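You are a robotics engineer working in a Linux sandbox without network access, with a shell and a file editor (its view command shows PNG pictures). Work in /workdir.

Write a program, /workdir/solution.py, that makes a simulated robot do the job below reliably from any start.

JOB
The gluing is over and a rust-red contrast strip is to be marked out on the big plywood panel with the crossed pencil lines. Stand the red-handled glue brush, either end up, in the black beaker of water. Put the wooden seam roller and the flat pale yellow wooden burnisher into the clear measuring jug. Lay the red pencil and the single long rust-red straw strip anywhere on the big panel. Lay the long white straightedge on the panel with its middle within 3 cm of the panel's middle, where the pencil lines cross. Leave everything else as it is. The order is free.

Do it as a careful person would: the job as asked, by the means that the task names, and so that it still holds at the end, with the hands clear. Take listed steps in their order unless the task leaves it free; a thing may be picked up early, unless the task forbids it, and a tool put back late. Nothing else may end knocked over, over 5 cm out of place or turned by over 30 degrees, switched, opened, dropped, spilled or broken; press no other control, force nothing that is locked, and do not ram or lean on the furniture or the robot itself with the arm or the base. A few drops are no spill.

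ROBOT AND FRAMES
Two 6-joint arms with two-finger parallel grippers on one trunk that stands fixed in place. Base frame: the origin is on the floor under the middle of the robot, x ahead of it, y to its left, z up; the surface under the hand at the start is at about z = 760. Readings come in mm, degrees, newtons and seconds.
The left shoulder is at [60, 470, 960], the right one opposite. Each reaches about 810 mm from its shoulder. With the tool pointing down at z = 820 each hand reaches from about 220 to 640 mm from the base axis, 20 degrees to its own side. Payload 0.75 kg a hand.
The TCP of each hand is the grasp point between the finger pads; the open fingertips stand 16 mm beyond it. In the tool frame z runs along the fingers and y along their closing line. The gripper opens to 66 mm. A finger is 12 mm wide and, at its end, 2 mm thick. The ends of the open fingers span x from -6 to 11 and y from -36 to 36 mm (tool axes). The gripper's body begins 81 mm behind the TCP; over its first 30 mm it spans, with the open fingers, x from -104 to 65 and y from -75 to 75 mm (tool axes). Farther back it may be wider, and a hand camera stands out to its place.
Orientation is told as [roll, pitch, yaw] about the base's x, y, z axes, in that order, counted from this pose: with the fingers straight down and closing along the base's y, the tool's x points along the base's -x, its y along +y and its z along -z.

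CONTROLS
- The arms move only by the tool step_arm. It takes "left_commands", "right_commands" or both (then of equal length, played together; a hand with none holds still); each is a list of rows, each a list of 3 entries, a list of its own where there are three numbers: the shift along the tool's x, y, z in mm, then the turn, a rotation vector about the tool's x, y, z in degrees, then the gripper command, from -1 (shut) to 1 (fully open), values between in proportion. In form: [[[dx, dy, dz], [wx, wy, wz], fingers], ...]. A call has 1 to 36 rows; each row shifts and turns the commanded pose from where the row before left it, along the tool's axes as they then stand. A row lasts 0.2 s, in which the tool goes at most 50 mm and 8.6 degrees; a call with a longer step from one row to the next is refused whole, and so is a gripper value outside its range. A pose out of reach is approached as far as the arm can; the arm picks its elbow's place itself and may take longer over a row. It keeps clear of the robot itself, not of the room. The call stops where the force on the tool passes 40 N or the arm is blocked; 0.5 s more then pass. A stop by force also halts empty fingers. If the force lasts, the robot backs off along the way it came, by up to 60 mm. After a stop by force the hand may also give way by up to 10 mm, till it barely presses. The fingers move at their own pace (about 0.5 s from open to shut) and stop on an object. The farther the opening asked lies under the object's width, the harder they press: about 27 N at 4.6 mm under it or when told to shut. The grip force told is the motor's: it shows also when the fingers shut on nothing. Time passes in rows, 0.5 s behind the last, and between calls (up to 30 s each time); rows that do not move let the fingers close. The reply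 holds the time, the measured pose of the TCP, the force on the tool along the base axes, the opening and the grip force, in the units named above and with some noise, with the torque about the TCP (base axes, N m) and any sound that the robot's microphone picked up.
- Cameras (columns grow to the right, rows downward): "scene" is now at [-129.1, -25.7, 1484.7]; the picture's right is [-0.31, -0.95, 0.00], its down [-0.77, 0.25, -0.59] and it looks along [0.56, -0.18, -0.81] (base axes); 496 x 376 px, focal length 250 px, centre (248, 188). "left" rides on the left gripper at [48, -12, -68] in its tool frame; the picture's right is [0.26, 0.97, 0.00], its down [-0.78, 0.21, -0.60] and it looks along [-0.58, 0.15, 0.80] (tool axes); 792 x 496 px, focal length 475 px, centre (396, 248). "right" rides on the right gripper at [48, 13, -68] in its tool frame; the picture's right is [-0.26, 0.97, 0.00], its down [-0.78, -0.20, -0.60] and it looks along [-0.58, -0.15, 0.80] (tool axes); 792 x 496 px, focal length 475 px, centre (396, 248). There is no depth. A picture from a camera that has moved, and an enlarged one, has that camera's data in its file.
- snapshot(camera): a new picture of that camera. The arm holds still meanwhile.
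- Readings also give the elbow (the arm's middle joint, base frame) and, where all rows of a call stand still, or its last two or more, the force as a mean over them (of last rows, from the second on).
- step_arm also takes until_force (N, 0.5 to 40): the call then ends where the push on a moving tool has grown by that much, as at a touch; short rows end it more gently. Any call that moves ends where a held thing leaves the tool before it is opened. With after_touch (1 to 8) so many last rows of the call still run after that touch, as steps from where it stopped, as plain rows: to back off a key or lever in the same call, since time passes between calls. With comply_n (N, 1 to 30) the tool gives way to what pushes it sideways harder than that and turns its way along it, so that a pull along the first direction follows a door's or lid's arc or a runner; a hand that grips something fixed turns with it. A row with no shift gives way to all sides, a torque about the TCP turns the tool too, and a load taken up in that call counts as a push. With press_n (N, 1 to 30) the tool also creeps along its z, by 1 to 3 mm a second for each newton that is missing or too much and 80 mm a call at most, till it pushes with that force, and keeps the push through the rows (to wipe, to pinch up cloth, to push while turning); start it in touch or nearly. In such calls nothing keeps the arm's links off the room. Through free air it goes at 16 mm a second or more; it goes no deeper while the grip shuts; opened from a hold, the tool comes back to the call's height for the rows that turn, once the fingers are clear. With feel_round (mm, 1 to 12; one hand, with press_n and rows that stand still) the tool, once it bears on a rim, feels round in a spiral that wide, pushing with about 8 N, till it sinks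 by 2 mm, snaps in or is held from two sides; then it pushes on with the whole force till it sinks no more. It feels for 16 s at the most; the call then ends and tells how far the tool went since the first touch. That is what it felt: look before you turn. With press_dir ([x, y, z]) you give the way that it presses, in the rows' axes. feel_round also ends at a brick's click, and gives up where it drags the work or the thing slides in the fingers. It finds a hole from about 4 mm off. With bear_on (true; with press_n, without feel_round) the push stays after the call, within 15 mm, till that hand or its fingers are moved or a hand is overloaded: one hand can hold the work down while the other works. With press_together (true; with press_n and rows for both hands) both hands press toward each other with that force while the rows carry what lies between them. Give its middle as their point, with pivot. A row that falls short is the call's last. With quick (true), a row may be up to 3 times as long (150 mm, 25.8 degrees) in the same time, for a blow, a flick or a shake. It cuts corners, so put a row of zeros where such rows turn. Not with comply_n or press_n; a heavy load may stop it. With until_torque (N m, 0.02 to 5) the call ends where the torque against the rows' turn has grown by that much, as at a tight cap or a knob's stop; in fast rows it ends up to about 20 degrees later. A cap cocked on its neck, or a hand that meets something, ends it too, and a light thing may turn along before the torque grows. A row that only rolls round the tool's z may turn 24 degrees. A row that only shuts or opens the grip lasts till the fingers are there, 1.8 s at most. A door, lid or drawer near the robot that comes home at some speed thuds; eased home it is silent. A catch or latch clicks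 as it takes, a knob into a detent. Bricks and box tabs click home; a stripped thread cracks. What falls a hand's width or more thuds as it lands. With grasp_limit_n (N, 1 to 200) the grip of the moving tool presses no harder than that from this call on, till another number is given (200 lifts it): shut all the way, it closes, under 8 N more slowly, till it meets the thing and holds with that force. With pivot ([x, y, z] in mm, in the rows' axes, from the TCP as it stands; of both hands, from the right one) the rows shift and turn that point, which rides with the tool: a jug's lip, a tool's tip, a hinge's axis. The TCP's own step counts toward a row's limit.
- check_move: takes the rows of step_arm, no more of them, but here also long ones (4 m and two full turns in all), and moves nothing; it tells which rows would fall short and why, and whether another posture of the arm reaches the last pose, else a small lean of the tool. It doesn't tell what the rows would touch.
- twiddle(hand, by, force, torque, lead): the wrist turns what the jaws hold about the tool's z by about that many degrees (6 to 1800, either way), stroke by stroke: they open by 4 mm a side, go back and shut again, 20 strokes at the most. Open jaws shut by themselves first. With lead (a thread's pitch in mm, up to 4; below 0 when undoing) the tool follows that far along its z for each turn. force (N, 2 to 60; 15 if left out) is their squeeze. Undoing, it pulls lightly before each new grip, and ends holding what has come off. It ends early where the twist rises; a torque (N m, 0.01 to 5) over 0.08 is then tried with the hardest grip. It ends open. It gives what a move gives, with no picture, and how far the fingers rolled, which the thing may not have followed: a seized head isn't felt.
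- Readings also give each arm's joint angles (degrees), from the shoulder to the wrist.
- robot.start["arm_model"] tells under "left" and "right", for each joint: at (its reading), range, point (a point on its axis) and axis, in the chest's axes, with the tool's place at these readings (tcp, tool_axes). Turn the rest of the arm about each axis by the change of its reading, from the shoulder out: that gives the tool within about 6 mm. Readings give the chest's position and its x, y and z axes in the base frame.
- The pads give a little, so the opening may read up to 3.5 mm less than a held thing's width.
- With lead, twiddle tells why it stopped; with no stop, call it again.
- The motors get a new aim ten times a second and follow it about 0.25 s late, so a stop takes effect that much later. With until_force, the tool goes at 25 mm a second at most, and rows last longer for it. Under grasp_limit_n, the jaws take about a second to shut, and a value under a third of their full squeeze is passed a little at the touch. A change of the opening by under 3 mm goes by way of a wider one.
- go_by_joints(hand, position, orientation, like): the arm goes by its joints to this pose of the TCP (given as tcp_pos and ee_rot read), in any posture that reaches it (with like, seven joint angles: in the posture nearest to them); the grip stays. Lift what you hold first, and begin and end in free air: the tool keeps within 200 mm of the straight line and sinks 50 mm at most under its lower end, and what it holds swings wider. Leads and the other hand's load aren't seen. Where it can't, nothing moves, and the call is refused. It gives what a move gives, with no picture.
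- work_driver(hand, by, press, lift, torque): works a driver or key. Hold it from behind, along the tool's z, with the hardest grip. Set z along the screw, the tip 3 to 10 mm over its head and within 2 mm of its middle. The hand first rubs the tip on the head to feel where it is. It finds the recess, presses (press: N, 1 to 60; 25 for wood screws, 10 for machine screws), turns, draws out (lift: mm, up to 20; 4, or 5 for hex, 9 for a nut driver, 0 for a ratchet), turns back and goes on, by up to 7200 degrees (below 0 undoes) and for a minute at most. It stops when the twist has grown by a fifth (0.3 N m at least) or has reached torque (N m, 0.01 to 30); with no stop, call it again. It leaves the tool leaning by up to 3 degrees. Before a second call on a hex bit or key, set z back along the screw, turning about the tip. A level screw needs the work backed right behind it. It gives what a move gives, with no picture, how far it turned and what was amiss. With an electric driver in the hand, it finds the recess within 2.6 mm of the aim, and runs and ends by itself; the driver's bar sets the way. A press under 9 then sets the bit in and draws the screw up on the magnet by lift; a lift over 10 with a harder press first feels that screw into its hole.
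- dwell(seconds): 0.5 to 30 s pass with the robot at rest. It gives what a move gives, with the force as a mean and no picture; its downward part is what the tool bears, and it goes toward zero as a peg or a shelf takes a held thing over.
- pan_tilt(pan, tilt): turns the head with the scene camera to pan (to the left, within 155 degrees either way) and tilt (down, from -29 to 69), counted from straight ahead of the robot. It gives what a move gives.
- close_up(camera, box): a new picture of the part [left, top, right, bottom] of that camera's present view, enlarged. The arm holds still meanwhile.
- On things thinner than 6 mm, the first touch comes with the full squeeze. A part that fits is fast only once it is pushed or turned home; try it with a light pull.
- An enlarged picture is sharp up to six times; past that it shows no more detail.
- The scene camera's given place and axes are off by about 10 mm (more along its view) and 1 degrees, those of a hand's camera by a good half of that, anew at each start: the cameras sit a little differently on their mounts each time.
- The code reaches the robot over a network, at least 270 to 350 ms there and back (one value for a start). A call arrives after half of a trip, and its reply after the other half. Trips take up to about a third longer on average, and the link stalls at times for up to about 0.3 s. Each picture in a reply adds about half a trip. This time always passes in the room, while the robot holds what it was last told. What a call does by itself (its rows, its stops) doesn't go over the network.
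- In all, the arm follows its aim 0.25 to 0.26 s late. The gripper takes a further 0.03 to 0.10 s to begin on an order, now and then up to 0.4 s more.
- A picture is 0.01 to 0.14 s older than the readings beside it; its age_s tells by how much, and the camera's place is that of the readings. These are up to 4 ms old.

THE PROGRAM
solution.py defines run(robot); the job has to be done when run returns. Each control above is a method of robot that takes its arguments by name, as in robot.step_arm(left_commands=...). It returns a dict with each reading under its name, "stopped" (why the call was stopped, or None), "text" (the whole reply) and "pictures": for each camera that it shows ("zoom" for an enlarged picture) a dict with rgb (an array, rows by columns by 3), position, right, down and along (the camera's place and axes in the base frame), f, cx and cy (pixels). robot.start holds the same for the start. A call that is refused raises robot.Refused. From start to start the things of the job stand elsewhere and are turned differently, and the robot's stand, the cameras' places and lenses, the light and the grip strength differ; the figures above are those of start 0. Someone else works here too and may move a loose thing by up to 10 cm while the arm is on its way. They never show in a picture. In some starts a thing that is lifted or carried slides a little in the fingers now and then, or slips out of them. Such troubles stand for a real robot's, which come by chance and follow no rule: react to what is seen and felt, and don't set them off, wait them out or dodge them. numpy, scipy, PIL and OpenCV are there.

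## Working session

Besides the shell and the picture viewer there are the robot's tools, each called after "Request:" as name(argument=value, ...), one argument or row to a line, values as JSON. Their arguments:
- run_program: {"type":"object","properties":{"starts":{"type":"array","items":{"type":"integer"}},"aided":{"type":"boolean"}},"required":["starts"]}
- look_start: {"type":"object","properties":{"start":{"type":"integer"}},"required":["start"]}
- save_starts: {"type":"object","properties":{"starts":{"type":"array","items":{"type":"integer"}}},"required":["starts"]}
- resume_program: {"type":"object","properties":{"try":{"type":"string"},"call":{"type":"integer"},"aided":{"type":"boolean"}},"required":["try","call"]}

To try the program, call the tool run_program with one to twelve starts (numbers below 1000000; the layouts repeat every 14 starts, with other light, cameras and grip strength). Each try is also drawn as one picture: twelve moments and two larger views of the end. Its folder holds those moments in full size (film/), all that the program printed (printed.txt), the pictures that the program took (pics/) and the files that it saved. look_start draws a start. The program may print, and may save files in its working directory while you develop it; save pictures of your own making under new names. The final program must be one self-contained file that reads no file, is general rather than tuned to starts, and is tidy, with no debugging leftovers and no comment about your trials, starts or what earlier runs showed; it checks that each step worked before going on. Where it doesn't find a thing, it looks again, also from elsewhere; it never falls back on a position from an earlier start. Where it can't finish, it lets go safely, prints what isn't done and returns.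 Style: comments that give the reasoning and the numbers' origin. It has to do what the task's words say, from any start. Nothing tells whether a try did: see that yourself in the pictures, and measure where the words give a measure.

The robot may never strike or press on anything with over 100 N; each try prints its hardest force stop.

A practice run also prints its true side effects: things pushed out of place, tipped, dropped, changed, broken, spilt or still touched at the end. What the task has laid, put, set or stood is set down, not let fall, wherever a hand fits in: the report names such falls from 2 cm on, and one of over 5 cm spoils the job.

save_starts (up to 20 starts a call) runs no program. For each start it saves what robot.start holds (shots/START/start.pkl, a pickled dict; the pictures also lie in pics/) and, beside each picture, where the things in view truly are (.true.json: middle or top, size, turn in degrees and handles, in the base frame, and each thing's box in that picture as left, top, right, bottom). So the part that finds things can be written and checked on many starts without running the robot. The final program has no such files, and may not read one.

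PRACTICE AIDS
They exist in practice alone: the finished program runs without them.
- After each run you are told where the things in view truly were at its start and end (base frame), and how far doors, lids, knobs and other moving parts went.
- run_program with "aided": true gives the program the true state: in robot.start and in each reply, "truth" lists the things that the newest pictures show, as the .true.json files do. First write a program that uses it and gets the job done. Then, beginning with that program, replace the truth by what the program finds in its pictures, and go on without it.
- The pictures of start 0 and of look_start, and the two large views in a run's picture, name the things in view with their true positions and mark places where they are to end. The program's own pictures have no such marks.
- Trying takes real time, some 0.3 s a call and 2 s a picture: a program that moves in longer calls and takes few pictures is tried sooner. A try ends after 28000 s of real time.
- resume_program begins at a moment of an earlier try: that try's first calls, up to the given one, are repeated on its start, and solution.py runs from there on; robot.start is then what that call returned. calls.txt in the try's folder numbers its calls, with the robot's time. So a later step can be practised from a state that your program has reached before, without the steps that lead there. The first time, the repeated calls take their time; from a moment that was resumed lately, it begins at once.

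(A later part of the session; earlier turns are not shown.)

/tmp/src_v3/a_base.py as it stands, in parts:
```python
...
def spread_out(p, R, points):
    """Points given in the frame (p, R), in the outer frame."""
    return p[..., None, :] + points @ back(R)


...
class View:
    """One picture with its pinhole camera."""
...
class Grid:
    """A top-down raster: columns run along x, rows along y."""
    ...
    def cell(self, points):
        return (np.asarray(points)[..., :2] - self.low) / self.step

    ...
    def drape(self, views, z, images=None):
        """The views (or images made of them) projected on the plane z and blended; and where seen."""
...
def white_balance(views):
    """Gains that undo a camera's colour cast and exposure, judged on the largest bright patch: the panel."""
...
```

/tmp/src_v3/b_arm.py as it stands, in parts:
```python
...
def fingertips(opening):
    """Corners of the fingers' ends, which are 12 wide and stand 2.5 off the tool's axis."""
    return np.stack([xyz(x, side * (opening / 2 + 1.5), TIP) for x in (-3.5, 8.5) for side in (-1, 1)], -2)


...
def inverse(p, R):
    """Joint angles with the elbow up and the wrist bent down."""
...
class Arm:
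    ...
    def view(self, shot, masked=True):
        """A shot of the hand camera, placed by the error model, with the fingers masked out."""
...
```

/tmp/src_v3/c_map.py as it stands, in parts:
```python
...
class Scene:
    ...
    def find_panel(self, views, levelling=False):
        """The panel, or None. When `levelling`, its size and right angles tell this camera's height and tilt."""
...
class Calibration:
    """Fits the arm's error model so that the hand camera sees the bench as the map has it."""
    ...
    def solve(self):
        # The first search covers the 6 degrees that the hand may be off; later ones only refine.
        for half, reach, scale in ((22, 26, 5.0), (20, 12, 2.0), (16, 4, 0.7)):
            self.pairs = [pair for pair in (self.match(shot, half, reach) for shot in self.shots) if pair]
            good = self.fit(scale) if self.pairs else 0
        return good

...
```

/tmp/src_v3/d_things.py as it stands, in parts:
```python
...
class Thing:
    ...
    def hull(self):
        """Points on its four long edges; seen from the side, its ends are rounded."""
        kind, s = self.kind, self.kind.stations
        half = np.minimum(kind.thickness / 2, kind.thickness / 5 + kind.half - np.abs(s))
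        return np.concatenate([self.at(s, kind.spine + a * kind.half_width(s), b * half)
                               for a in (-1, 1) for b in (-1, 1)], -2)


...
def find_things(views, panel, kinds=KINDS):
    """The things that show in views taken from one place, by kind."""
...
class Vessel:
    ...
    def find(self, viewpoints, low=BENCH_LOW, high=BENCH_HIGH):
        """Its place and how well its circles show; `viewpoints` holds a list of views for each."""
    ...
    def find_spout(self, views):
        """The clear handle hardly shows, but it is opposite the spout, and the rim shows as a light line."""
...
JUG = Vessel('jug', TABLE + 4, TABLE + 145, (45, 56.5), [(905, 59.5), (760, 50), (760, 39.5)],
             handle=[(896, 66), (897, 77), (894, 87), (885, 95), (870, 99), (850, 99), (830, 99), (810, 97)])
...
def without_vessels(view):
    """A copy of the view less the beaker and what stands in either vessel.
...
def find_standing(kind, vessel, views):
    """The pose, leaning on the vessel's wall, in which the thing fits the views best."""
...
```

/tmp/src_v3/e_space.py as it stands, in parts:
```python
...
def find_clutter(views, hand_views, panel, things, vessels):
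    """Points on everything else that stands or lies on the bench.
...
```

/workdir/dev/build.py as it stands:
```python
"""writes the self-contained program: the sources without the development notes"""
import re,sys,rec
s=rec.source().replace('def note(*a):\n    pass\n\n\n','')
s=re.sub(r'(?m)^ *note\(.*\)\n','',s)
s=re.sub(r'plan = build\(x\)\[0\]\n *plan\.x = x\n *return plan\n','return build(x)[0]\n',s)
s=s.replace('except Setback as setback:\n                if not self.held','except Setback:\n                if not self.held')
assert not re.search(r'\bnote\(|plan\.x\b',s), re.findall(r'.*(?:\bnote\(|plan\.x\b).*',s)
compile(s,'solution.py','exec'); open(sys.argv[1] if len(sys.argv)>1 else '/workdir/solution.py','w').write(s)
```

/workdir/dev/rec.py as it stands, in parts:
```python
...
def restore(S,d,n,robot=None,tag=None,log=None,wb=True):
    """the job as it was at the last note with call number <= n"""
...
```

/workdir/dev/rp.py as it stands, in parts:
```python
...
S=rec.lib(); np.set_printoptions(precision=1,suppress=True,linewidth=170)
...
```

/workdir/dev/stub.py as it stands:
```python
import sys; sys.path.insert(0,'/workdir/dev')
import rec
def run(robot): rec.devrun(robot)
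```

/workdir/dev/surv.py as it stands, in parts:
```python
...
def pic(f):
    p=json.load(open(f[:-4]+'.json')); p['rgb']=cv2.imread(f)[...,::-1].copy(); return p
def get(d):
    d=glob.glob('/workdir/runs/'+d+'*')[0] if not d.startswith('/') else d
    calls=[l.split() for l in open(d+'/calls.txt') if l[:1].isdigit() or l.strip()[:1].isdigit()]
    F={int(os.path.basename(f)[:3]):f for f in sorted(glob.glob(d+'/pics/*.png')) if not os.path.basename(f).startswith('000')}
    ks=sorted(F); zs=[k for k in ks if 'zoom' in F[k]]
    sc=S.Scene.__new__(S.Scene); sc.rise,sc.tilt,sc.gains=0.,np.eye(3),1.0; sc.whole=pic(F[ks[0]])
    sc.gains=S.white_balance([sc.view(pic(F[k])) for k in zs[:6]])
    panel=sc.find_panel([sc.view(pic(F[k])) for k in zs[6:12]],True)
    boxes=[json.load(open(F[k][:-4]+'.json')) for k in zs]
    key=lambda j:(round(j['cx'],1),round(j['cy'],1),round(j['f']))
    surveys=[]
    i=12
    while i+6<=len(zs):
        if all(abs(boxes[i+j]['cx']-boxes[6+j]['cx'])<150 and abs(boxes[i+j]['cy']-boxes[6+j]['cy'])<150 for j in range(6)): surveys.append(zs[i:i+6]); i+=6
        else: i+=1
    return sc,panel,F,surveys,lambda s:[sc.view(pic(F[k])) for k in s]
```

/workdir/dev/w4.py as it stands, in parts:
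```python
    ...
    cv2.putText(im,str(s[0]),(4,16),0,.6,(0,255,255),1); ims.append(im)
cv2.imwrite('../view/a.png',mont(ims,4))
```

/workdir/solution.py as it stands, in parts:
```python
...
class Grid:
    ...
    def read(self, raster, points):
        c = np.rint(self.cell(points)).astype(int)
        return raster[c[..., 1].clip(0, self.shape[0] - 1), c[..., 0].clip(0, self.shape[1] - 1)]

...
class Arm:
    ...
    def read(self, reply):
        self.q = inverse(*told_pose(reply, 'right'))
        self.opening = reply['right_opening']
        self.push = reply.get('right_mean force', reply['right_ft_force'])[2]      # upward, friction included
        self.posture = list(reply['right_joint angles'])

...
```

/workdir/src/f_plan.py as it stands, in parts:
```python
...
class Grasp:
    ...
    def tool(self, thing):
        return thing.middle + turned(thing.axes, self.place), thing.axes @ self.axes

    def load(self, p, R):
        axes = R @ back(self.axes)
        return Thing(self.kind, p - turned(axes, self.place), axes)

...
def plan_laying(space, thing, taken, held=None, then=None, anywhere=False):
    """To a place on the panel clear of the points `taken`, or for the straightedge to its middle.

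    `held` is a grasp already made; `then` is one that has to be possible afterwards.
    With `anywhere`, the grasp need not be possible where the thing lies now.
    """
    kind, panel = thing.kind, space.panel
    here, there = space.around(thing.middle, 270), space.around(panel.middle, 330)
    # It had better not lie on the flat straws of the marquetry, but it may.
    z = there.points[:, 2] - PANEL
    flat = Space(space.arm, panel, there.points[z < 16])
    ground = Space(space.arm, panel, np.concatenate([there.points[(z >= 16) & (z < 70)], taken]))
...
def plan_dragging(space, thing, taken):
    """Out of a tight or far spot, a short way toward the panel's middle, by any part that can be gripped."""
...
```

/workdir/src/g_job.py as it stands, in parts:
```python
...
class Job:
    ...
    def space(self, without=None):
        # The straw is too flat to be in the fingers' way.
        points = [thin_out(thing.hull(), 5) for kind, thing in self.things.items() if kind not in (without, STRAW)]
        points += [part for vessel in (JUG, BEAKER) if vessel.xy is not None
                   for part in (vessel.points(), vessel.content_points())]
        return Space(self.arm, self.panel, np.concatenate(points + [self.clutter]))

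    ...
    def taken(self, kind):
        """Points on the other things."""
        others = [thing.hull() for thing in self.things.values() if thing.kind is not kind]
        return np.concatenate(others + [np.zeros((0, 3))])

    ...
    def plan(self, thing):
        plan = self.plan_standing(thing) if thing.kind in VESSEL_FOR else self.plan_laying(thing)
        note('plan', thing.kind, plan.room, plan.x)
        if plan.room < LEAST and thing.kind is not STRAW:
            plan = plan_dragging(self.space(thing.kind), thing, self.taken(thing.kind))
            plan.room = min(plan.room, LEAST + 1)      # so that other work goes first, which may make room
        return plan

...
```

View /workdir/view/a.png

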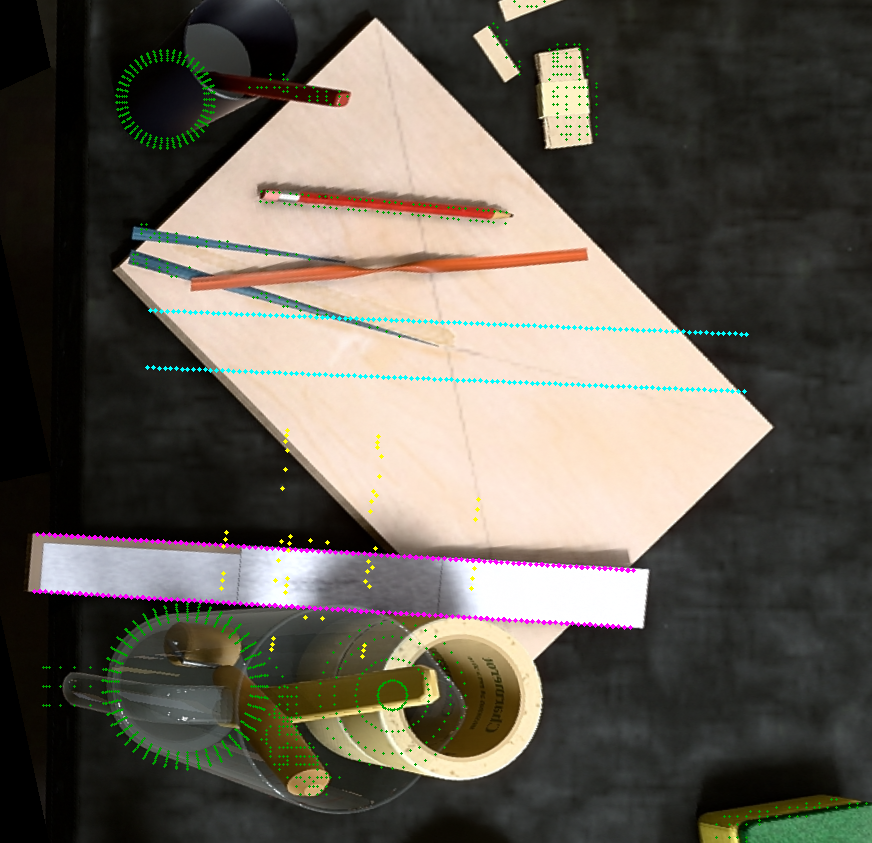

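```bash
cd /workdir; cmp solution.py dev/final_v3.py && echo "solution.py is v3"; cat dev/frompics.py; sed -n 135,215p src/c_map.py
```

```text
solution.py is v3
"""calibration and views of a run that kept no record"""
from rp import *
import json,glob
class C: pass
def pic(f):
    p=json.load(open(f[:-4]+'.json')); p['rgb']=cv2.imread(f)[...,::-1].copy(); return p
def get(d):
    n=int(d.split('start')[-1]); c=C(); r=C(); r.start=pickle.load(open(f'/workdir/shots/{n}/start.pkl','rb')); c.arm=arm=S.Arm(r)
    F=sorted(glob.glob(d+'/pics/*.png')); F=[f for f in F if not os.path.basename(f).startswith('000')]
    c.F={int(os.path.basename(f)[:3]):f for f in F}
    c.scene=sc=S.Scene.__new__(S.Scene); sc.rise,sc.tilt=0.,np.eye(3); sc.whole=pic(F[0])
    def shot(f,op=66.):
        p=pic(f); told=S.View(p); R=told.axes@arm.mount[1].T; return p,S.inverse(told.place-R@arm.mount[0],R),op
    views=[sc.view(pic(f)) for f in F[1:7]]; c.panel=sc.find_panel(views,True); f=d+'/err.npy'
    if os.path.exists(f): arm.errors=np.load(f)
    else:
        cal=S.Calibration(arm,[sc.view(v.picture) for v in views]); cal.shots=[shot(f) for f in F[7:18]]; print(cal.solve()); np.save(f,arm.errors)
    c.view=lambda i,op=66.: sc.view(pic(c.F[i])) if 'zoom' in c.F[i] else arm.view(shot(c.F[i],op))
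    return c
    # the bench from all sides; the fingertips stay over 220 mm above it.
    POSES = [((330, -520, 1050), 0, 0, 0), ((520, -350, 1010), -80, 25, 60), ((470, -200, 1020), -25, 25, -10),
             ((410, -130, 1030), 25, 0, 0), ((340, -30, 1040), 55, 10, 100), ((450, -40, 1010), 140, 25, 60),
             ((300, -230, 1060), 95, 0, 0), ((520, -430, 1010), 150, 10, 0), ((400, -580, 1010), 75, 20, -60),
             ((300, -330, 1010), -15, 20, 130), ((330, -420, 1000), -60, 0, 0)]

    def __init__(self, arm, views):
        self.arm = arm
        self.grid = Grid(np.array(BENCH_LOW) - 100, np.array(BENCH_HIGH) + 100, 2)
        self.grain, self.bare = bench_grain(self.grid, views)
        self.shots, self.pairs = [], []

    def match(self, shot, half, reach):
        """Pixels of a shot, and the places on the map where their patches of bench lie."""
        view = self.arm.view(shot)
        grain, bare = bench_grain(self.grid, [view])
        seen, found = [], []
        edge = half + reach
        for y in range(edge, self.grid.shape[0] - edge, 12):
            for x in range(edge, self.grid.shape[1] - edge, 12):
                patch = np.s_[y - half:y + half + 1, x - half:x + half + 1]
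                if not bare[y, x] or bare[patch].mean() < 0.6 or self.bare[patch].mean() < 0.4:
                    continue
                score = cv2.matchTemplate(self.grain[y - edge:y + edge + 1, x - edge:x + edge + 1],
                                          grain[patch], cv2.TM_CCORR_NORMED)
                _, peak, _, (i, j) = cv2.minMaxLoc(score)
                if peak < 0.35 or not (0 < i < 2 * reach and 0 < j < 2 * reach):
                    continue
                fine = [(a - c) / (2 * (a - 2 * b + c) - 1e-9)        # the peak of a parabola through three cells
                        for a, b, c in (score[j, i - 1:i + 2], score[j - 1:j + 2, i])]
                middle = np.argwhere(bare[patch]).mean(0)[::-1] + [x - half, y - half]
                seen.append(middle)
                found.append(middle + [i - reach, j - reach] + fine)
        if len(seen) < 10:
            return None
        seen, found = self.grid.place(seen), self.grid.place(found)
        # True matches all agree on one mapping of the plane.
        agree = cv2.findHomography(seen, found, cv2.RANSAC, 3.0 if reach > 10 else 1.5)[1]
        if agree is None or agree.sum() < 10:
            return None
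        agree = agree[:, 0] > 0
        return shot[1], view.ray(view.pixel(at_height(seen[agree], TABLE))) @ view.axes, found[agree]

    def misses(self, errors, pair):
        q, rays, found = pair
        place, axes = self.arm.camera_pose(q, errors)
        return along_ray(place, rays @ axes.T, TABLE)[:, :2] - found

    def fit(self, scale):
        """Returns how many shots the model explains to 1.5 mm."""
        def misfit(errors):
            # The patches of one shot overlap and share its errors, so a shot counts as about 20 of them.
            each = [self.misses(errors, pair).ravel() * min(1, np.sqrt(20 / len(pair[2]))) for pair in self.pairs]
            return np.concatenate(each + [0.5 * errors / Arm.SPREAD])

        self.arm.errors = least_squares(misfit, self.arm.errors, loss='cauchy', f_scale=scale).x
        return sum(np.median(length(self.misses(self.arm.errors, pair))) < 1.5 for pair in self.pairs)

    def solve(self):
        # The first search covers the 6 degrees that the hand may be off; later ones only refine.
        for half, reach, scale in ((22, 26, 5.0), (20, 12, 2.0), (16, 4, 0.7)):
            self.pairs = [pair for pair in (self.match(shot, half, reach) for shot in self.shots) if pair]
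            good = self.fit(scale) if self.pairs else 0
        return good

    def run(self):
        for shift in ((0, 0, 0), (-30, 25, 30)):       # a second round, from elsewhere, if need be
            for p, *orientation in self.POSES:
                self.arm.swing(self.arm.joints(np.add(p, shift), pointing(*orientation)))
                self.shots.append(self.arm.shoot())
            self.arm.gains = self.arm.gains * white_balance([self.arm.view(shot) for shot in self.shots])
            if self.solve() >= 6:
                return
        raise Setback('the hand camera could not be matched to the bench')
```

```bash
cd /workdir/dev; cat > t145.py <<'E'
from surv import *
import sys,time
S.note=lambda *a:print(*[rec.fmt(v) for v in a])
run=sys.argv[1]; sc,panel,F,sv,vw=get(run); d=glob.glob('/workdir/runs/'+run+'*')[0]
log=rec.load('/workdir/runs/034_start148'); job=rec.restore(S,'/workdir/runs/034_start148',46,tag='plan',log=log); arm=job.arm
arm.errors=np.zeros(18); arm.gains=1.0; job.scene=sc
def shot(k,op=66.):
    p=pic(F[k]); told=S.View(p); R=told.axes@arm.mount[1].T; return p,S.inverse(told.place-R@arm.mount[0],R),op
H=[k for k in sorted(F) if 'right' in F[k]]; shots=[shot(k) for k in H[:11]]
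arm.gains=S.white_balance([arm.view(s) for s in shots])
f=d+'/err.npy'
if os.path.exists(f): arm.errors=np.load(f)
else:
    cal=S.Calibration(arm,vw(sv[0])); cal.shots=shots; print('cal',cal.solve()); np.save(f,arm.errors)
job.hand_views=[arm.view(s) for s in shots]
views=vw(sv[int(sys.argv[2])]); job.panel=sc.find_panel(views)
for V in (S.JUG,S.BEAKER): V.xy=V.find([views])[0]; V.contents={}
S.JUG.spout=S.JUG.find_spout(views+job.hand_views)
if len(sys.argv)>3:
    for kind,(a,b) in zip((S.ROLLER,S.BURNISHER),(map(int,x.split(',')) for x in sys.argv[3:5])):
        th=S.find_standing(kind,S.JUG,[arm.view(shot(a)),sc.view(pic(F[b]))]); print(kind.name,th.middle,th.score); S.JUG.contents[kind]=th
job.things=S.find_things([S.without_vessels(v) for v in views],job.panel,[S.STRAIGHTEDGE,S.PENCIL,S.STRAW])
job.clutter=S.find_clutter(views,job.hand_views,job.panel,job.things.values(),(S.JUG,S.BEAKER))
t=job.things[S.STRAIGHTEDGE]; print(t.middle,t.yaw,t.score,job.panel.middle,S.JUG.xy)
t0=time.time(); pl=job.plan(t); print(pl.room,pl.dragged,pl.goal.middle,time.time()-t0)
if not pl.dragged: pl=S.plan_dragging(job.space(t.kind),t,job.taken(t.kind))
g=S.Grid((220,-430),(830,160),0.7)
im=np.ascontiguousarray(g.drape(views,S.PANEL)[0][...,::-1].clip(0,255).astype(np.uint8))
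sp=job.space(S.STRAIGHTEDGE)
for P,c in ((sp.points,(0,160,0)),(t.hull(),(255,0,255)),(pl.goal.hull(),(255,255,0)),(S.spread_out(*pl.grasp.tool(t),np.r_[S.fingertips(pl.grasp.opening),S.HAND_CORNERS]),(0,255,255))):
    for u in g.cell(P): cv2.circle(im,tuple(np.rint(u).astype(int)),1 if P is sp.points else 2,c,-1)
cv2.imwrite('../view/a.png',im)
job.things[t.kind]=pl.goal; print('afterwards'); job.plan(pl.goal)
E
time python t145.py 035_start145 -1 144,147 213,215; ls ../runs/035_start145/pics | grep png | awk -F_ '$1>100 && $1<220' | tr '\n' ' '
```

```text
cal 11
seam roller [351.2  56.1 831.1] 1.0772056062162598
burnisher [387.9  51.9 838. ] 0.4970900079503354
[453.4 -23.8 771.2] -176.51896555162492 0.7365578762703288 [ 532.3 -187.6] [349.1  50.2]
plan straight 2.6 [17.4 0.33 0.08 -14.0 -2.2 1.4 -0.26]
drag 13.7 [178 -37 0.02 -0.01 51 -60]
4.0 True [504.2 -83.8 773. ] 21.986855506896973
afterwards
plan straight 14.0 [0.11 -15.0 -0.97 0.15 0.06 0.53 -4.2]
104_zoom.png 105_zoom.png 106_zoom.png 107_zoom.png 108_zoom.png 109_zoom.png 114_right.png 125_right.png 126_zoom.png 131_zoom.png 132_right.png 133_zoom.png 144_right.png 147_zoom.png 148_zoom.png 149_zoom.png 150_zoom.png 151_zoom.png 152_zoom.png 153_zoom.png 158_right.png 164_right.png 165_zoom.png 169_right.png 170_zoom.png 177_zoom.png 178_zoom.png 180_zoom.png 181_zoom.png 182_zoom.png 183_zoom.png 188_right.png 194_right.png 195_zoom.png 199_zoom.png 200_right.png 201_zoom.png 213_right.png 215_zoom.png 216_zoom.png 217_zoom.png 218_zoom.png 219_zoom.png 
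real	0m54.593s
user	0m51.037s
sys	0m1.772s
```

View /workdir/view/a.png

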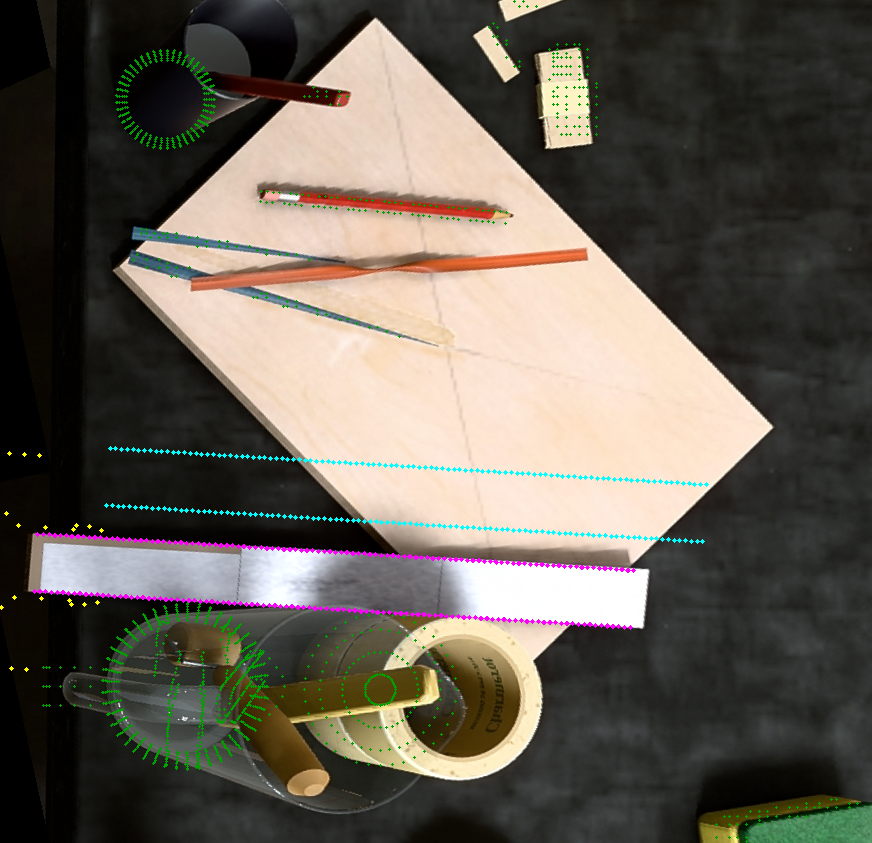

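```bash
cd /workdir; cp dev/stub.py solution.py
```

```text
(no output)
```

Request:
resume_program(
  try="035_start145",
  call=285,
)

```text
start 145: the program ran to its end; ended at 1262 s after 240 calls; force stops 0; side effects: none; picture: runs/036_start145/film.png
truly, at the start (base frame, mm): red glue brush middle [482.0, -300.0, 773.0], turned -6.0 degrees; black mixing beaker middle [350.0, -370.0, 803.0], turned 90.0 degrees; wooden seam roller middle [541.0, -194.0, 782.0], turned 90.0 degrees; measuring jug middle [355.0, 40.0, 832.0], turned 180.0 degrees; boxwood burnisher middle [343.0, -157.0, 764.0], turned -148.0 degrees; pencil middle [504.0, -515.0, 764.0], turned -10.0 degrees; pencilled plywood panel middle [549.0, -201.0, 765.0], turned 135.0 degrees; rust stock straw middle [450.0, -530.0, 761.0], its own corners [[590.0, -529.0, 760.0], [310.0, -522.0, 760.0], [310.0, -531.0, 760.0], [590.0, -538.0, 760.0]], 100% lying open; white straightedge middle [467.0, -62.0, 771.0], turned 90.0 degrees; press hand wheel middle [441.0, 535.0, 1016.0], turned to 0.0 degrees (shut 0.0, open 2088.0); press platen middle [435.0, 535.0, 858.0], slid to 0.0 (shut 0.0, open 58.0); mint nozzle cap middle [350.0, 250.0, 919.0], turned 90.0 degrees; white glue bottle middle [350.0, 250.0, 833.0], turned 90.0 degrees; trimmed straw wedge middle [404.0, -267.0, 769.0], its own corners [[478.0, -257.0, 769.0], [329.0, -272.0, 769.0], [330.0, -281.0, 769.0], [478.0, -258.0, 769.0]], 100% lying open
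truly, at the end (base frame, mm): red glue brush middle [352.0, -345.0, 843.0], turned -93.0 degrees; black mixing beaker middle [350.0, -370.0, 803.0], turned 90.0 degrees; wooden seam roller middle [366.0, 49.0, 833.0], turned -175.0 degrees; measuring jug middle [355.0, 40.0, 832.0], turned 180.0 degrees; boxwood burnisher middle [407.0, 42.0, 836.0], turned 125.0 degrees; pencil middle [503.0, -297.0, 773.0], turned 4.0 degrees; pencilled plywood panel middle [549.0, -201.0, 765.0], turned 135.0 degrees; rust stock straw middle [508.0, -247.0, 773.0], its own corners [[647.0, -235.0, 769.0], [369.0, -253.0, 769.0], [369.0, -261.0, 772.0], [647.0, -244.0, 769.0]], 100% lying open; white straightedge middle [551.0, -199.0, 773.0], turned 94.0 degrees; press hand wheel middle [441.0, 535.0, 1016.0], turned to 0.0 degrees (shut 0.0, open 2088.0); press platen middle [435.0, 535.0, 858.0], slid to 0.0 (shut 0.0, open 58.0); mint nozzle cap middle [350.0, 250.0, 919.0], turned 90.0 degrees; small hammer middle [454.0, -655.0, 771.0], turned 28.0 degrees; white glue bottle middle [350.0, 250.0, 833.0], turned 90.0 degrees; trimmed straw wedge middle [404.0, -267.0, 769.0], its own corners [[478.0, -257.0, 769.0], [329.0, -272.0, 769.0], [330.0, -281.0, 769.0], [478.0, -258.0, 769.0]], 100% lying open; masking tape roll middle [700.0, -510.0, 886.0], turned 70.0 degrees
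truly, parts that move: press hand wheel turns from 0 (shut) to 2088 (open) degrees: 0 at the start, 0 to 0 on the way, 0 at the end; press platen slides from 0 (shut) to 58 (open) mm: 0 at the start, 0 to 0 on the way, 0 at the end; seam roller wheel turns from 0 (shut) to 360 (open) degrees: -2.3 at the start, -134.7 to -1.5 on the way, -134.6 at the end
All six things are in their places.
```

```bash
cd /workdir; cp dev/final_v3.py solution.py; grep -v "look for\|vessel\|creep" runs/036_start145/notes.txt | cut -c1-130 | tail -75; ls -la --time-style=full-iso runs/036_start145 | head -14; ls -ld --time-style=full-iso runs/035_*/printed.txt | awk '{print $7,$9}'
```

```text
45 things [[straw 0.91] [straight 0.78] [pencil 0.77]]
69 again 0.17
87 standing roller 0.89 [2.2 6.3 833]
111 again 0.20
129 standing burnishe 0.49 [38 2.7 836]
167 standing brush 0.64 [1.0 26 845]
167 straw 1 [[436 -519 760] -0.85 -204]
167 plan straight 2.5 [19.3 1.2 0.11 -14.0 -1.3 0.03 3.0]
167 drag 13.6 [179 -36 0.06 0.04 56 -59]
167 plan straw 14.0 [0.01 -0.13 -0.39 0.00 -44 -51 4.8]
170 hover [1.3 0.67 1.2]
171 seen straw 0.87 -2.7 -0.85 -0.07
171 over 0.00
172 miss 14 [0.46 0.21 -0.55]
173 miss 6 [-1.6 0.07 -1.4]
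179 pinch 5 18.5
180 pinch 9 13.1
181 pinch 15 1.5
181 grip 1.5 9.0
181 lift 40 40
184 hover [0.34 1.4 0.62]
185 miss 20 [0.06 -0.01 -0.95]
186 miss 8 [0.16 0.00 1.2]
187 miss 0 [0.19 0.20 0.62]
196 things [[straw 0.80] [straight 0.78] [pencil 0.77]]
196 straw 1 [[492 -235 769] 4.3 25]
196 plan straight 2.1 [9.3 -4.4 0.41 -14.0 -0.05 0.74 1.2]
196 drag 13.8 [176 -38 0.01 0.00 48 -60]
199 hover [-1.8 2.8 -1.1]
200 seen straight 0.70 3.2 0.09 -0.00
200 over 0.00
201 miss 14 [0.69 -1.3 0.50]
202 miss 6 [0.48 -1.6 0.69]
203 miss 0 [0.74 0.20 0.31]
204 shut [0.96 2.5 0.41]
204 grip 40 40
216 things [[straight 0.88] [straw 0.82] [pencil 0.77]]
216 straw 1 [[492 -235 769] 4.2 25]
216 plan straight 13.0 [-0.57 13.7 0.29 0.06 -0.01 0.02 1.0]
219 hover [-0.95 1.2 0.43]
220 seen straight 0.85 -3.5 -0.29 -0.00
220 over 0.00
221 miss 14 [0.86 2.1 -0.77]
222 miss 6 [-0.27 -0.66 1.1]
223 miss 0 [-0.41 -0.90 0.07]
224 shut [0.24 -0.86 -0.95]
224 grip 40 40
224 lift 35 40
227 hover [-2.2 -2.3 -3.4]
228 miss 20 [0.07 -2.1 0.97]
229 miss 8 [1.5 1.7 0.35]
230 miss 0 [1.1 1.4 1.0]
239 things [[straight 0.87] [straw 0.82] [pencil 0.77]]
239 straw 1 [[491 -235 769] 4.2 25]
total 37596
drwxr-xr-x   4 agent agent     4096 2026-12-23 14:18:48.206610371 +0000 .
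drwxr-xr-x 139 agent agent     4096 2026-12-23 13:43:42.430704939 +0000 ..
-rw-r--r--   1 agent agent    10970 1970-01-01 00:00:00.000000000 +0000 calls.txt
drwxr-xr-x   2 agent agent     4096 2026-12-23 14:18:48.174610372 +0000 film
-rw-r--r--   1 agent agent  1493629 1970-01-01 00:00:00.000000000 +0000 film.png
-rw-r--r--   1 agent agent     2924 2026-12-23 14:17:24.750614119 +0000 notes.txt
drwxr-xr-x   2 agent agent    12288 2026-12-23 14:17:15.109945733 +0000 pics
-rw-r--r--   1 agent agent       36 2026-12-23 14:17:43.946613257 +0000 printed.txt
-rw-r--r--   1 agent agent 35523695 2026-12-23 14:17:43.946613257 +0000 rec.pkl
-rw-r--r--   1 agent agent       91 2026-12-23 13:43:42.435189561 +0000 solution.py
-rw-r--r--   1 agent agent   103331 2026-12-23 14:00:38.426429085 +0000 src.py
-rw-r--r--   1 agent agent  1320171 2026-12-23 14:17:22.218614233 +0000 state.pkl
13:06:44.334804551 runs/035_start133/printed.txt
13:09:28.370797185 runs/035_start135/printed.txt
13:06:05.386806300 runs/035_start136/printed.txt
13:10:13.626795152 runs/035_start142/printed.txt
13:13:01.642787607 runs/035_start143/printed.txt
13:08:24.962800032 runs/035_start144/printed.txt
13:09:43.146796521 runs/035_start145/printed.txt
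13:08:23.126800115 runs/035_start146/printed.txt
13:11:14.554792416 runs/035_start160/printed.txt
13:10:04.402795566 runs/035_start176/printed.txt
13:03:46.666812530 runs/035_start190/printed.txt
13:23:11.218760231 runs/035_start302/printed.txt
```

```bash
cd /workdir/dev; python build.py; cd ..; awk 'length>120' solution.py; grep -n "note(\|plan\.x\|open(\|truth" solution.py; cp solution.py dev/final_v4.py; diff dev/final_v3.py solution.py; python - <<'E'
import ast,builtins,symtable
src=open('/workdir/solution.py').read()
ns={}; exec(compile(src,'s','exec'),ns)
def walk(t):
    for s in t.get_symbols():
        if s.is_global() and s.is_referenced() and s.get_name() not in ns and not hasattr(builtins,s.get_name()): print('undefined',t.get_name(),s.get_name())
    for c in t.get_children(): walk(c)
walk(symtable.symtable(src,'s','exec'))
T=ast.parse(src); used={n.id for n in ast.walk(T) if isinstance(n,ast.Name) and isinstance(n.ctx,ast.Load)}|{n.attr for n in ast.walk(T) if isinstance(n,ast.Attribute)}
print('unused',[n.name for n in ast.walk(T) if isinstance(n,(ast.FunctionDef,ast.ClassDef)) and n.name not in used and not n.name.startswith('__')],[k for k in ns if k not in used and not k.startswith('__')])
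E
```

```text
1304a1305
> DRAG_LIFT = 12.0               # enough for the fingertips to pass over the panel's edge
1391,1392c1392,1393
<     def __init__(self, thing, grasp, goal, rooms, vessel=None):
<         self.thing, self.grasp, self.goal, self.vessel = thing, grasp, goal, vessel
---
>     def __init__(self, thing, grasp, goal, rooms, vessel=None, dragged=False):
>         self.thing, self.grasp, self.goal, self.vessel, self.dragged = thing, grasp, goal, vessel, dragged
1477a1479,1505
> def plan_dragging(space, thing, taken):
>     """Out of a tight or far spot, a short way toward the panel's middle, by any part that can be gripped."""
>     kind, panel = thing.kind, space.panel
>     here = space.around(thing.middle, kind.half + 220)
>     height = here.points[:, 2] - panel.floor(here.points)
>     flat = Space(space.arm, panel, here.points[height < 16])
>     ground = Space(space.arm, panel, np.concatenate([here.points[(height >= 16) & (height < 70)], taken]))
> 
>     def build(x):
>         s, lean, flip, roll, dx, dy = x.T
>         grasp, picking = grasping(here, thing, s, lean, flip, roll)
>         midway, goal = (Thing(kind, thing.middle + xyz(share * dx, share * dy, DRAG_LIFT), thing.axes)
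>                         for share in (0.5, 1))
>         free = np.minimum(ground.thing_room(midway, flat=True), ground.thing_room(goal, flat=True))
>         rooms = [picking, free + 5] + [grasp.room(here, place, grasp.opening) for place in (midway, goal)]
>         cost = 0.03 * length(goal.middle[..., :2] - panel.middle) + 0.05 * (FAR - free) + 0.01 * np.abs(s)
>         cost += 0.03 * np.abs(lean) + 0.1 * np.abs(roll) + 0.15 * np.maximum(ENOUGH - flat.thing_room(goal, True), 0)
>         return Plan(thing, grasp, goal, rooms, dragged=True), merit(*rooms) - cost
> 
>     most = np.array([kind.half - 15, 45, 1, 14, 60, 60])
>     x = search(lambda x: build(x)[1], -most, most, count=6000)
>     plan = build(x)[0]
>     plan.goal = resting(kind, plan.goal.middle[:2], thing.yaw, panel)
>     plan.goal.middle[2] += max(1 - plan.grasp.tips_above_floor(plan.goal, panel, plan.grasp.opening), 0)
>     return plan
> 
> 
1664c1692,1693
<         return self.panel.inset(thing.hull()).min() > -3
---
>         # An end that just overhangs does no harm, though a second try is made to avoid it.
>         return self.panel.inset(thing.hull()).min() > (-3 if self.tries[kind] < 2 else -20)
1677a1707,1711
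>     def taken(self, kind):
>         """Points on the other things."""
>         others = [thing.hull() for thing in self.things.values() if thing.kind is not kind]
>         return np.concatenate(others + [np.zeros((0, 3))])
> 
1680,1681c1714
<         space = self.space(thing.kind)
<         taken = [np.zeros((0, 3))] + [other.hull() for kind, other in self.things.items() if kind is not thing.kind]
---
>         taken = self.taken(thing.kind)
1685,1687c1718,1720
<                     later = plan_laying(self.space(kind), self.things[kind], np.concatenate(taken), anywhere=True)
<                     taken.append(later.goal.hull())
<         return plan_laying(space, thing, np.concatenate(taken), **grasps)
---
>                     later = plan_laying(self.space(kind), self.things[kind], taken, anywhere=True)
>                     taken = np.r_[taken, later.goal.hull()]
>         return plan_laying(self.space(thing.kind), thing, taken, **grasps)
1689,1693c1722,1723
<     def plan(self, thing):
<         vessel = VESSEL_FOR.get(thing.kind)
<         if vessel is None:
<             return self.plan_laying(thing)
<         space = self.space(thing.kind)
---
>     def plan_standing(self, thing):
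>         space, vessel = self.space(thing.kind), VESSEL_FOR[thing.kind]
1702a1733,1739
>     def plan(self, thing):
>         plan = self.plan_standing(thing) if thing.kind in VESSEL_FOR else self.plan_laying(thing)
>         if plan.room < LEAST and thing.kind is not STRAW:
>             plan = plan_dragging(self.space(thing.kind), thing, self.taken(thing.kind))
>             plan.room = min(plan.room, LEAST + 1)      # so that other work goes first, which may make room
>         return plan
> 
1784c1821,1822
<     def pick(self, plan):
---
>     def take_hold(self, plan):
>         """Shuts the fingers on the thing; returns the pose at which they did."""
1808c1846,1850
<         self.above = (plan_lift(self.space(kind), grasp, p, R), R)
---
>         return p, R
> 
>     def pick(self, plan):
>         p, R = self.take_hold(plan)
>         self.above = (plan_lift(self.space(plan.thing.kind), plan.grasp, p, R), R)
1811a1854,1863
>     def drag(self, plan):
>         """Gripped by one end a heavy thing would tip, so it is kept low, and its other end may trail."""
>         start, end = self.take_hold(plan), plan.grasp.tool(plan.goal)
>         for (p, R), lift in ((start, DRAG_LIFT), (end, DRAG_LIFT), (end, 0)):
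>             self.above = (p + HOVER * UP, R)
>             self.arm.slide(p + lift * UP, R, mm=8, free=lift > 0)
>         self.let_go()
>         self.things[plan.thing.kind] = plan.goal
>         self.rise()
> 
1911c1963,1965
<         if plan:
---
>         if plan and plan.dragged:
>             self.drag(plan)
>         elif plan:
undefined top low
undefined top high
undefined top i
undefined top j
undefined top k
unused [] []
```

```bash
cd /workdir; awk '$2=="plan" && $4<3 {print FILENAME, $0}' runs/02[4-9]*/notes.txt runs/03*/notes.txt | cut -c6-100 | grep -v "plan straw" | head -30; awk '$2=="plan"' runs/02[4-9]*/notes.txt runs/03*/notes.txt | wc -l
```

```text
027_start234/notes.txt 72 plan roller -1.8 [-47 18.3 -0.72 0.30 19.3 -2.6 -3.2 -3.8 -18.3 9.4]
027_start234/notes.txt 72 plan burnishe -3.5 [-12.7 33 -0.56 0.00 16.5 -7.7 -8.2]
027_start234/notes.txt 106 plan roller -1.8 [-47 18.3 -0.54 0.53 21 -8.7 2.5 -5.2 -13.9 9.2]
027_start234/notes.txt 106 plan burnishe -3.6 [-18.6 14.0 0.52 0.00 5.9 -69 -9.4]
027_start234/notes.txt 159 plan roller -1.9 [-47 18.3 -0.95 0.27 20 -3.7 -4.2 -8.0 -21 8.8]
027_start234/notes.txt 159 plan burnishe -3.6 [-20 9.3 0.15 0.00 9.1 -79 -19.9]
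027_start234/notes.txt 212 plan roller -2.2 [3.8 28 -0.36 0.00 55 -25 110]
027_start234/notes.txt 212 plan burnishe -3.6 [-19.5 11.1 0.14 0.00 8.4 -74 -15.1]
027_start234/notes.txt 265 plan roller -2.1 [4.2 28 -0.55 0.00 54 -15.6 113]
027_start234/notes.txt 265 plan burnishe -3.6 [-62 32 -1.0 0.96 11.5 115 -80 24 6.8 0.00]
027_start234/notes.txt 318 plan roller -2.0 [-47 17.4 -0.87 0.86 22 11.3 -12.9 -8.9 -22 7.1]
027_start234/notes.txt 318 plan burnishe -3.7 [-62 32 -0.82 0.46 6.0 103 10.2 24 22 0.02]
027_start234/notes.txt 371 plan roller -1.9 [-47 17.9 -0.76 0.25 18.2 1.8 -9.1 -3.0 -21 6.7]
027_start234/notes.txt 371 plan burnishe -3.7 [-20 8.8 0.10 0.00 16.1 -82 -27]
027_start234/notes.txt 424 plan roller -2.0 [-47 18.0 -0.68 0.71 22 7.6 5.1 -4.9 -5.7 9.5]
027_start234/notes.txt 424 plan burnishe -3.7 [-16.5 18.5 0.31 0.00 26 -69 -24]
027_start234/notes.txt 477 plan roller -1.6 [13.2 30 -0.02 0.00 55 -17.7 119]
027_start234/notes.txt 477 plan burnishe -3.3 [-62 34 -0.40 1.0 11.8 87 -36 0.47 33 1.3]
027_start234/notes.txt 501 plan roller -1.6 [12.8 30 -0.33 0.00 53 -28 113]
027_start234/notes.txt 501 plan burnishe -3.8 [-15.8 9.4 0.12 0.00 15.2 -85 -28]
027_start234/notes.txt 501 plan straight 0.00 [0.36 -24 -0.17 -3.3 -0.06 -0.02 4.0]
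027_start234/notes.txt 528 plan roller -1.4 [13.4 30 -0.29 0.00 74 15.5 97]
027_start234/notes.txt 528 plan burnishe -3.2 [-62 37 -0.37 0.03 10.8 127 -6.3 2.5 33 0.00]
027_start234/notes.txt 528 plan straight 0.00 [2.2 -24 -0.52 -3.3 -0.05 -0.10 0.13]
036_start145/notes.txt 167 plan straight 2.5 [19.3 1.2 0.11 -14.0 -1.3 0.03 3.0]
036_start145/notes.txt 196 plan straight 2.1 [9.3 -4.4 0.41 -14.0 -0.05 0.74 1.2]
212
```

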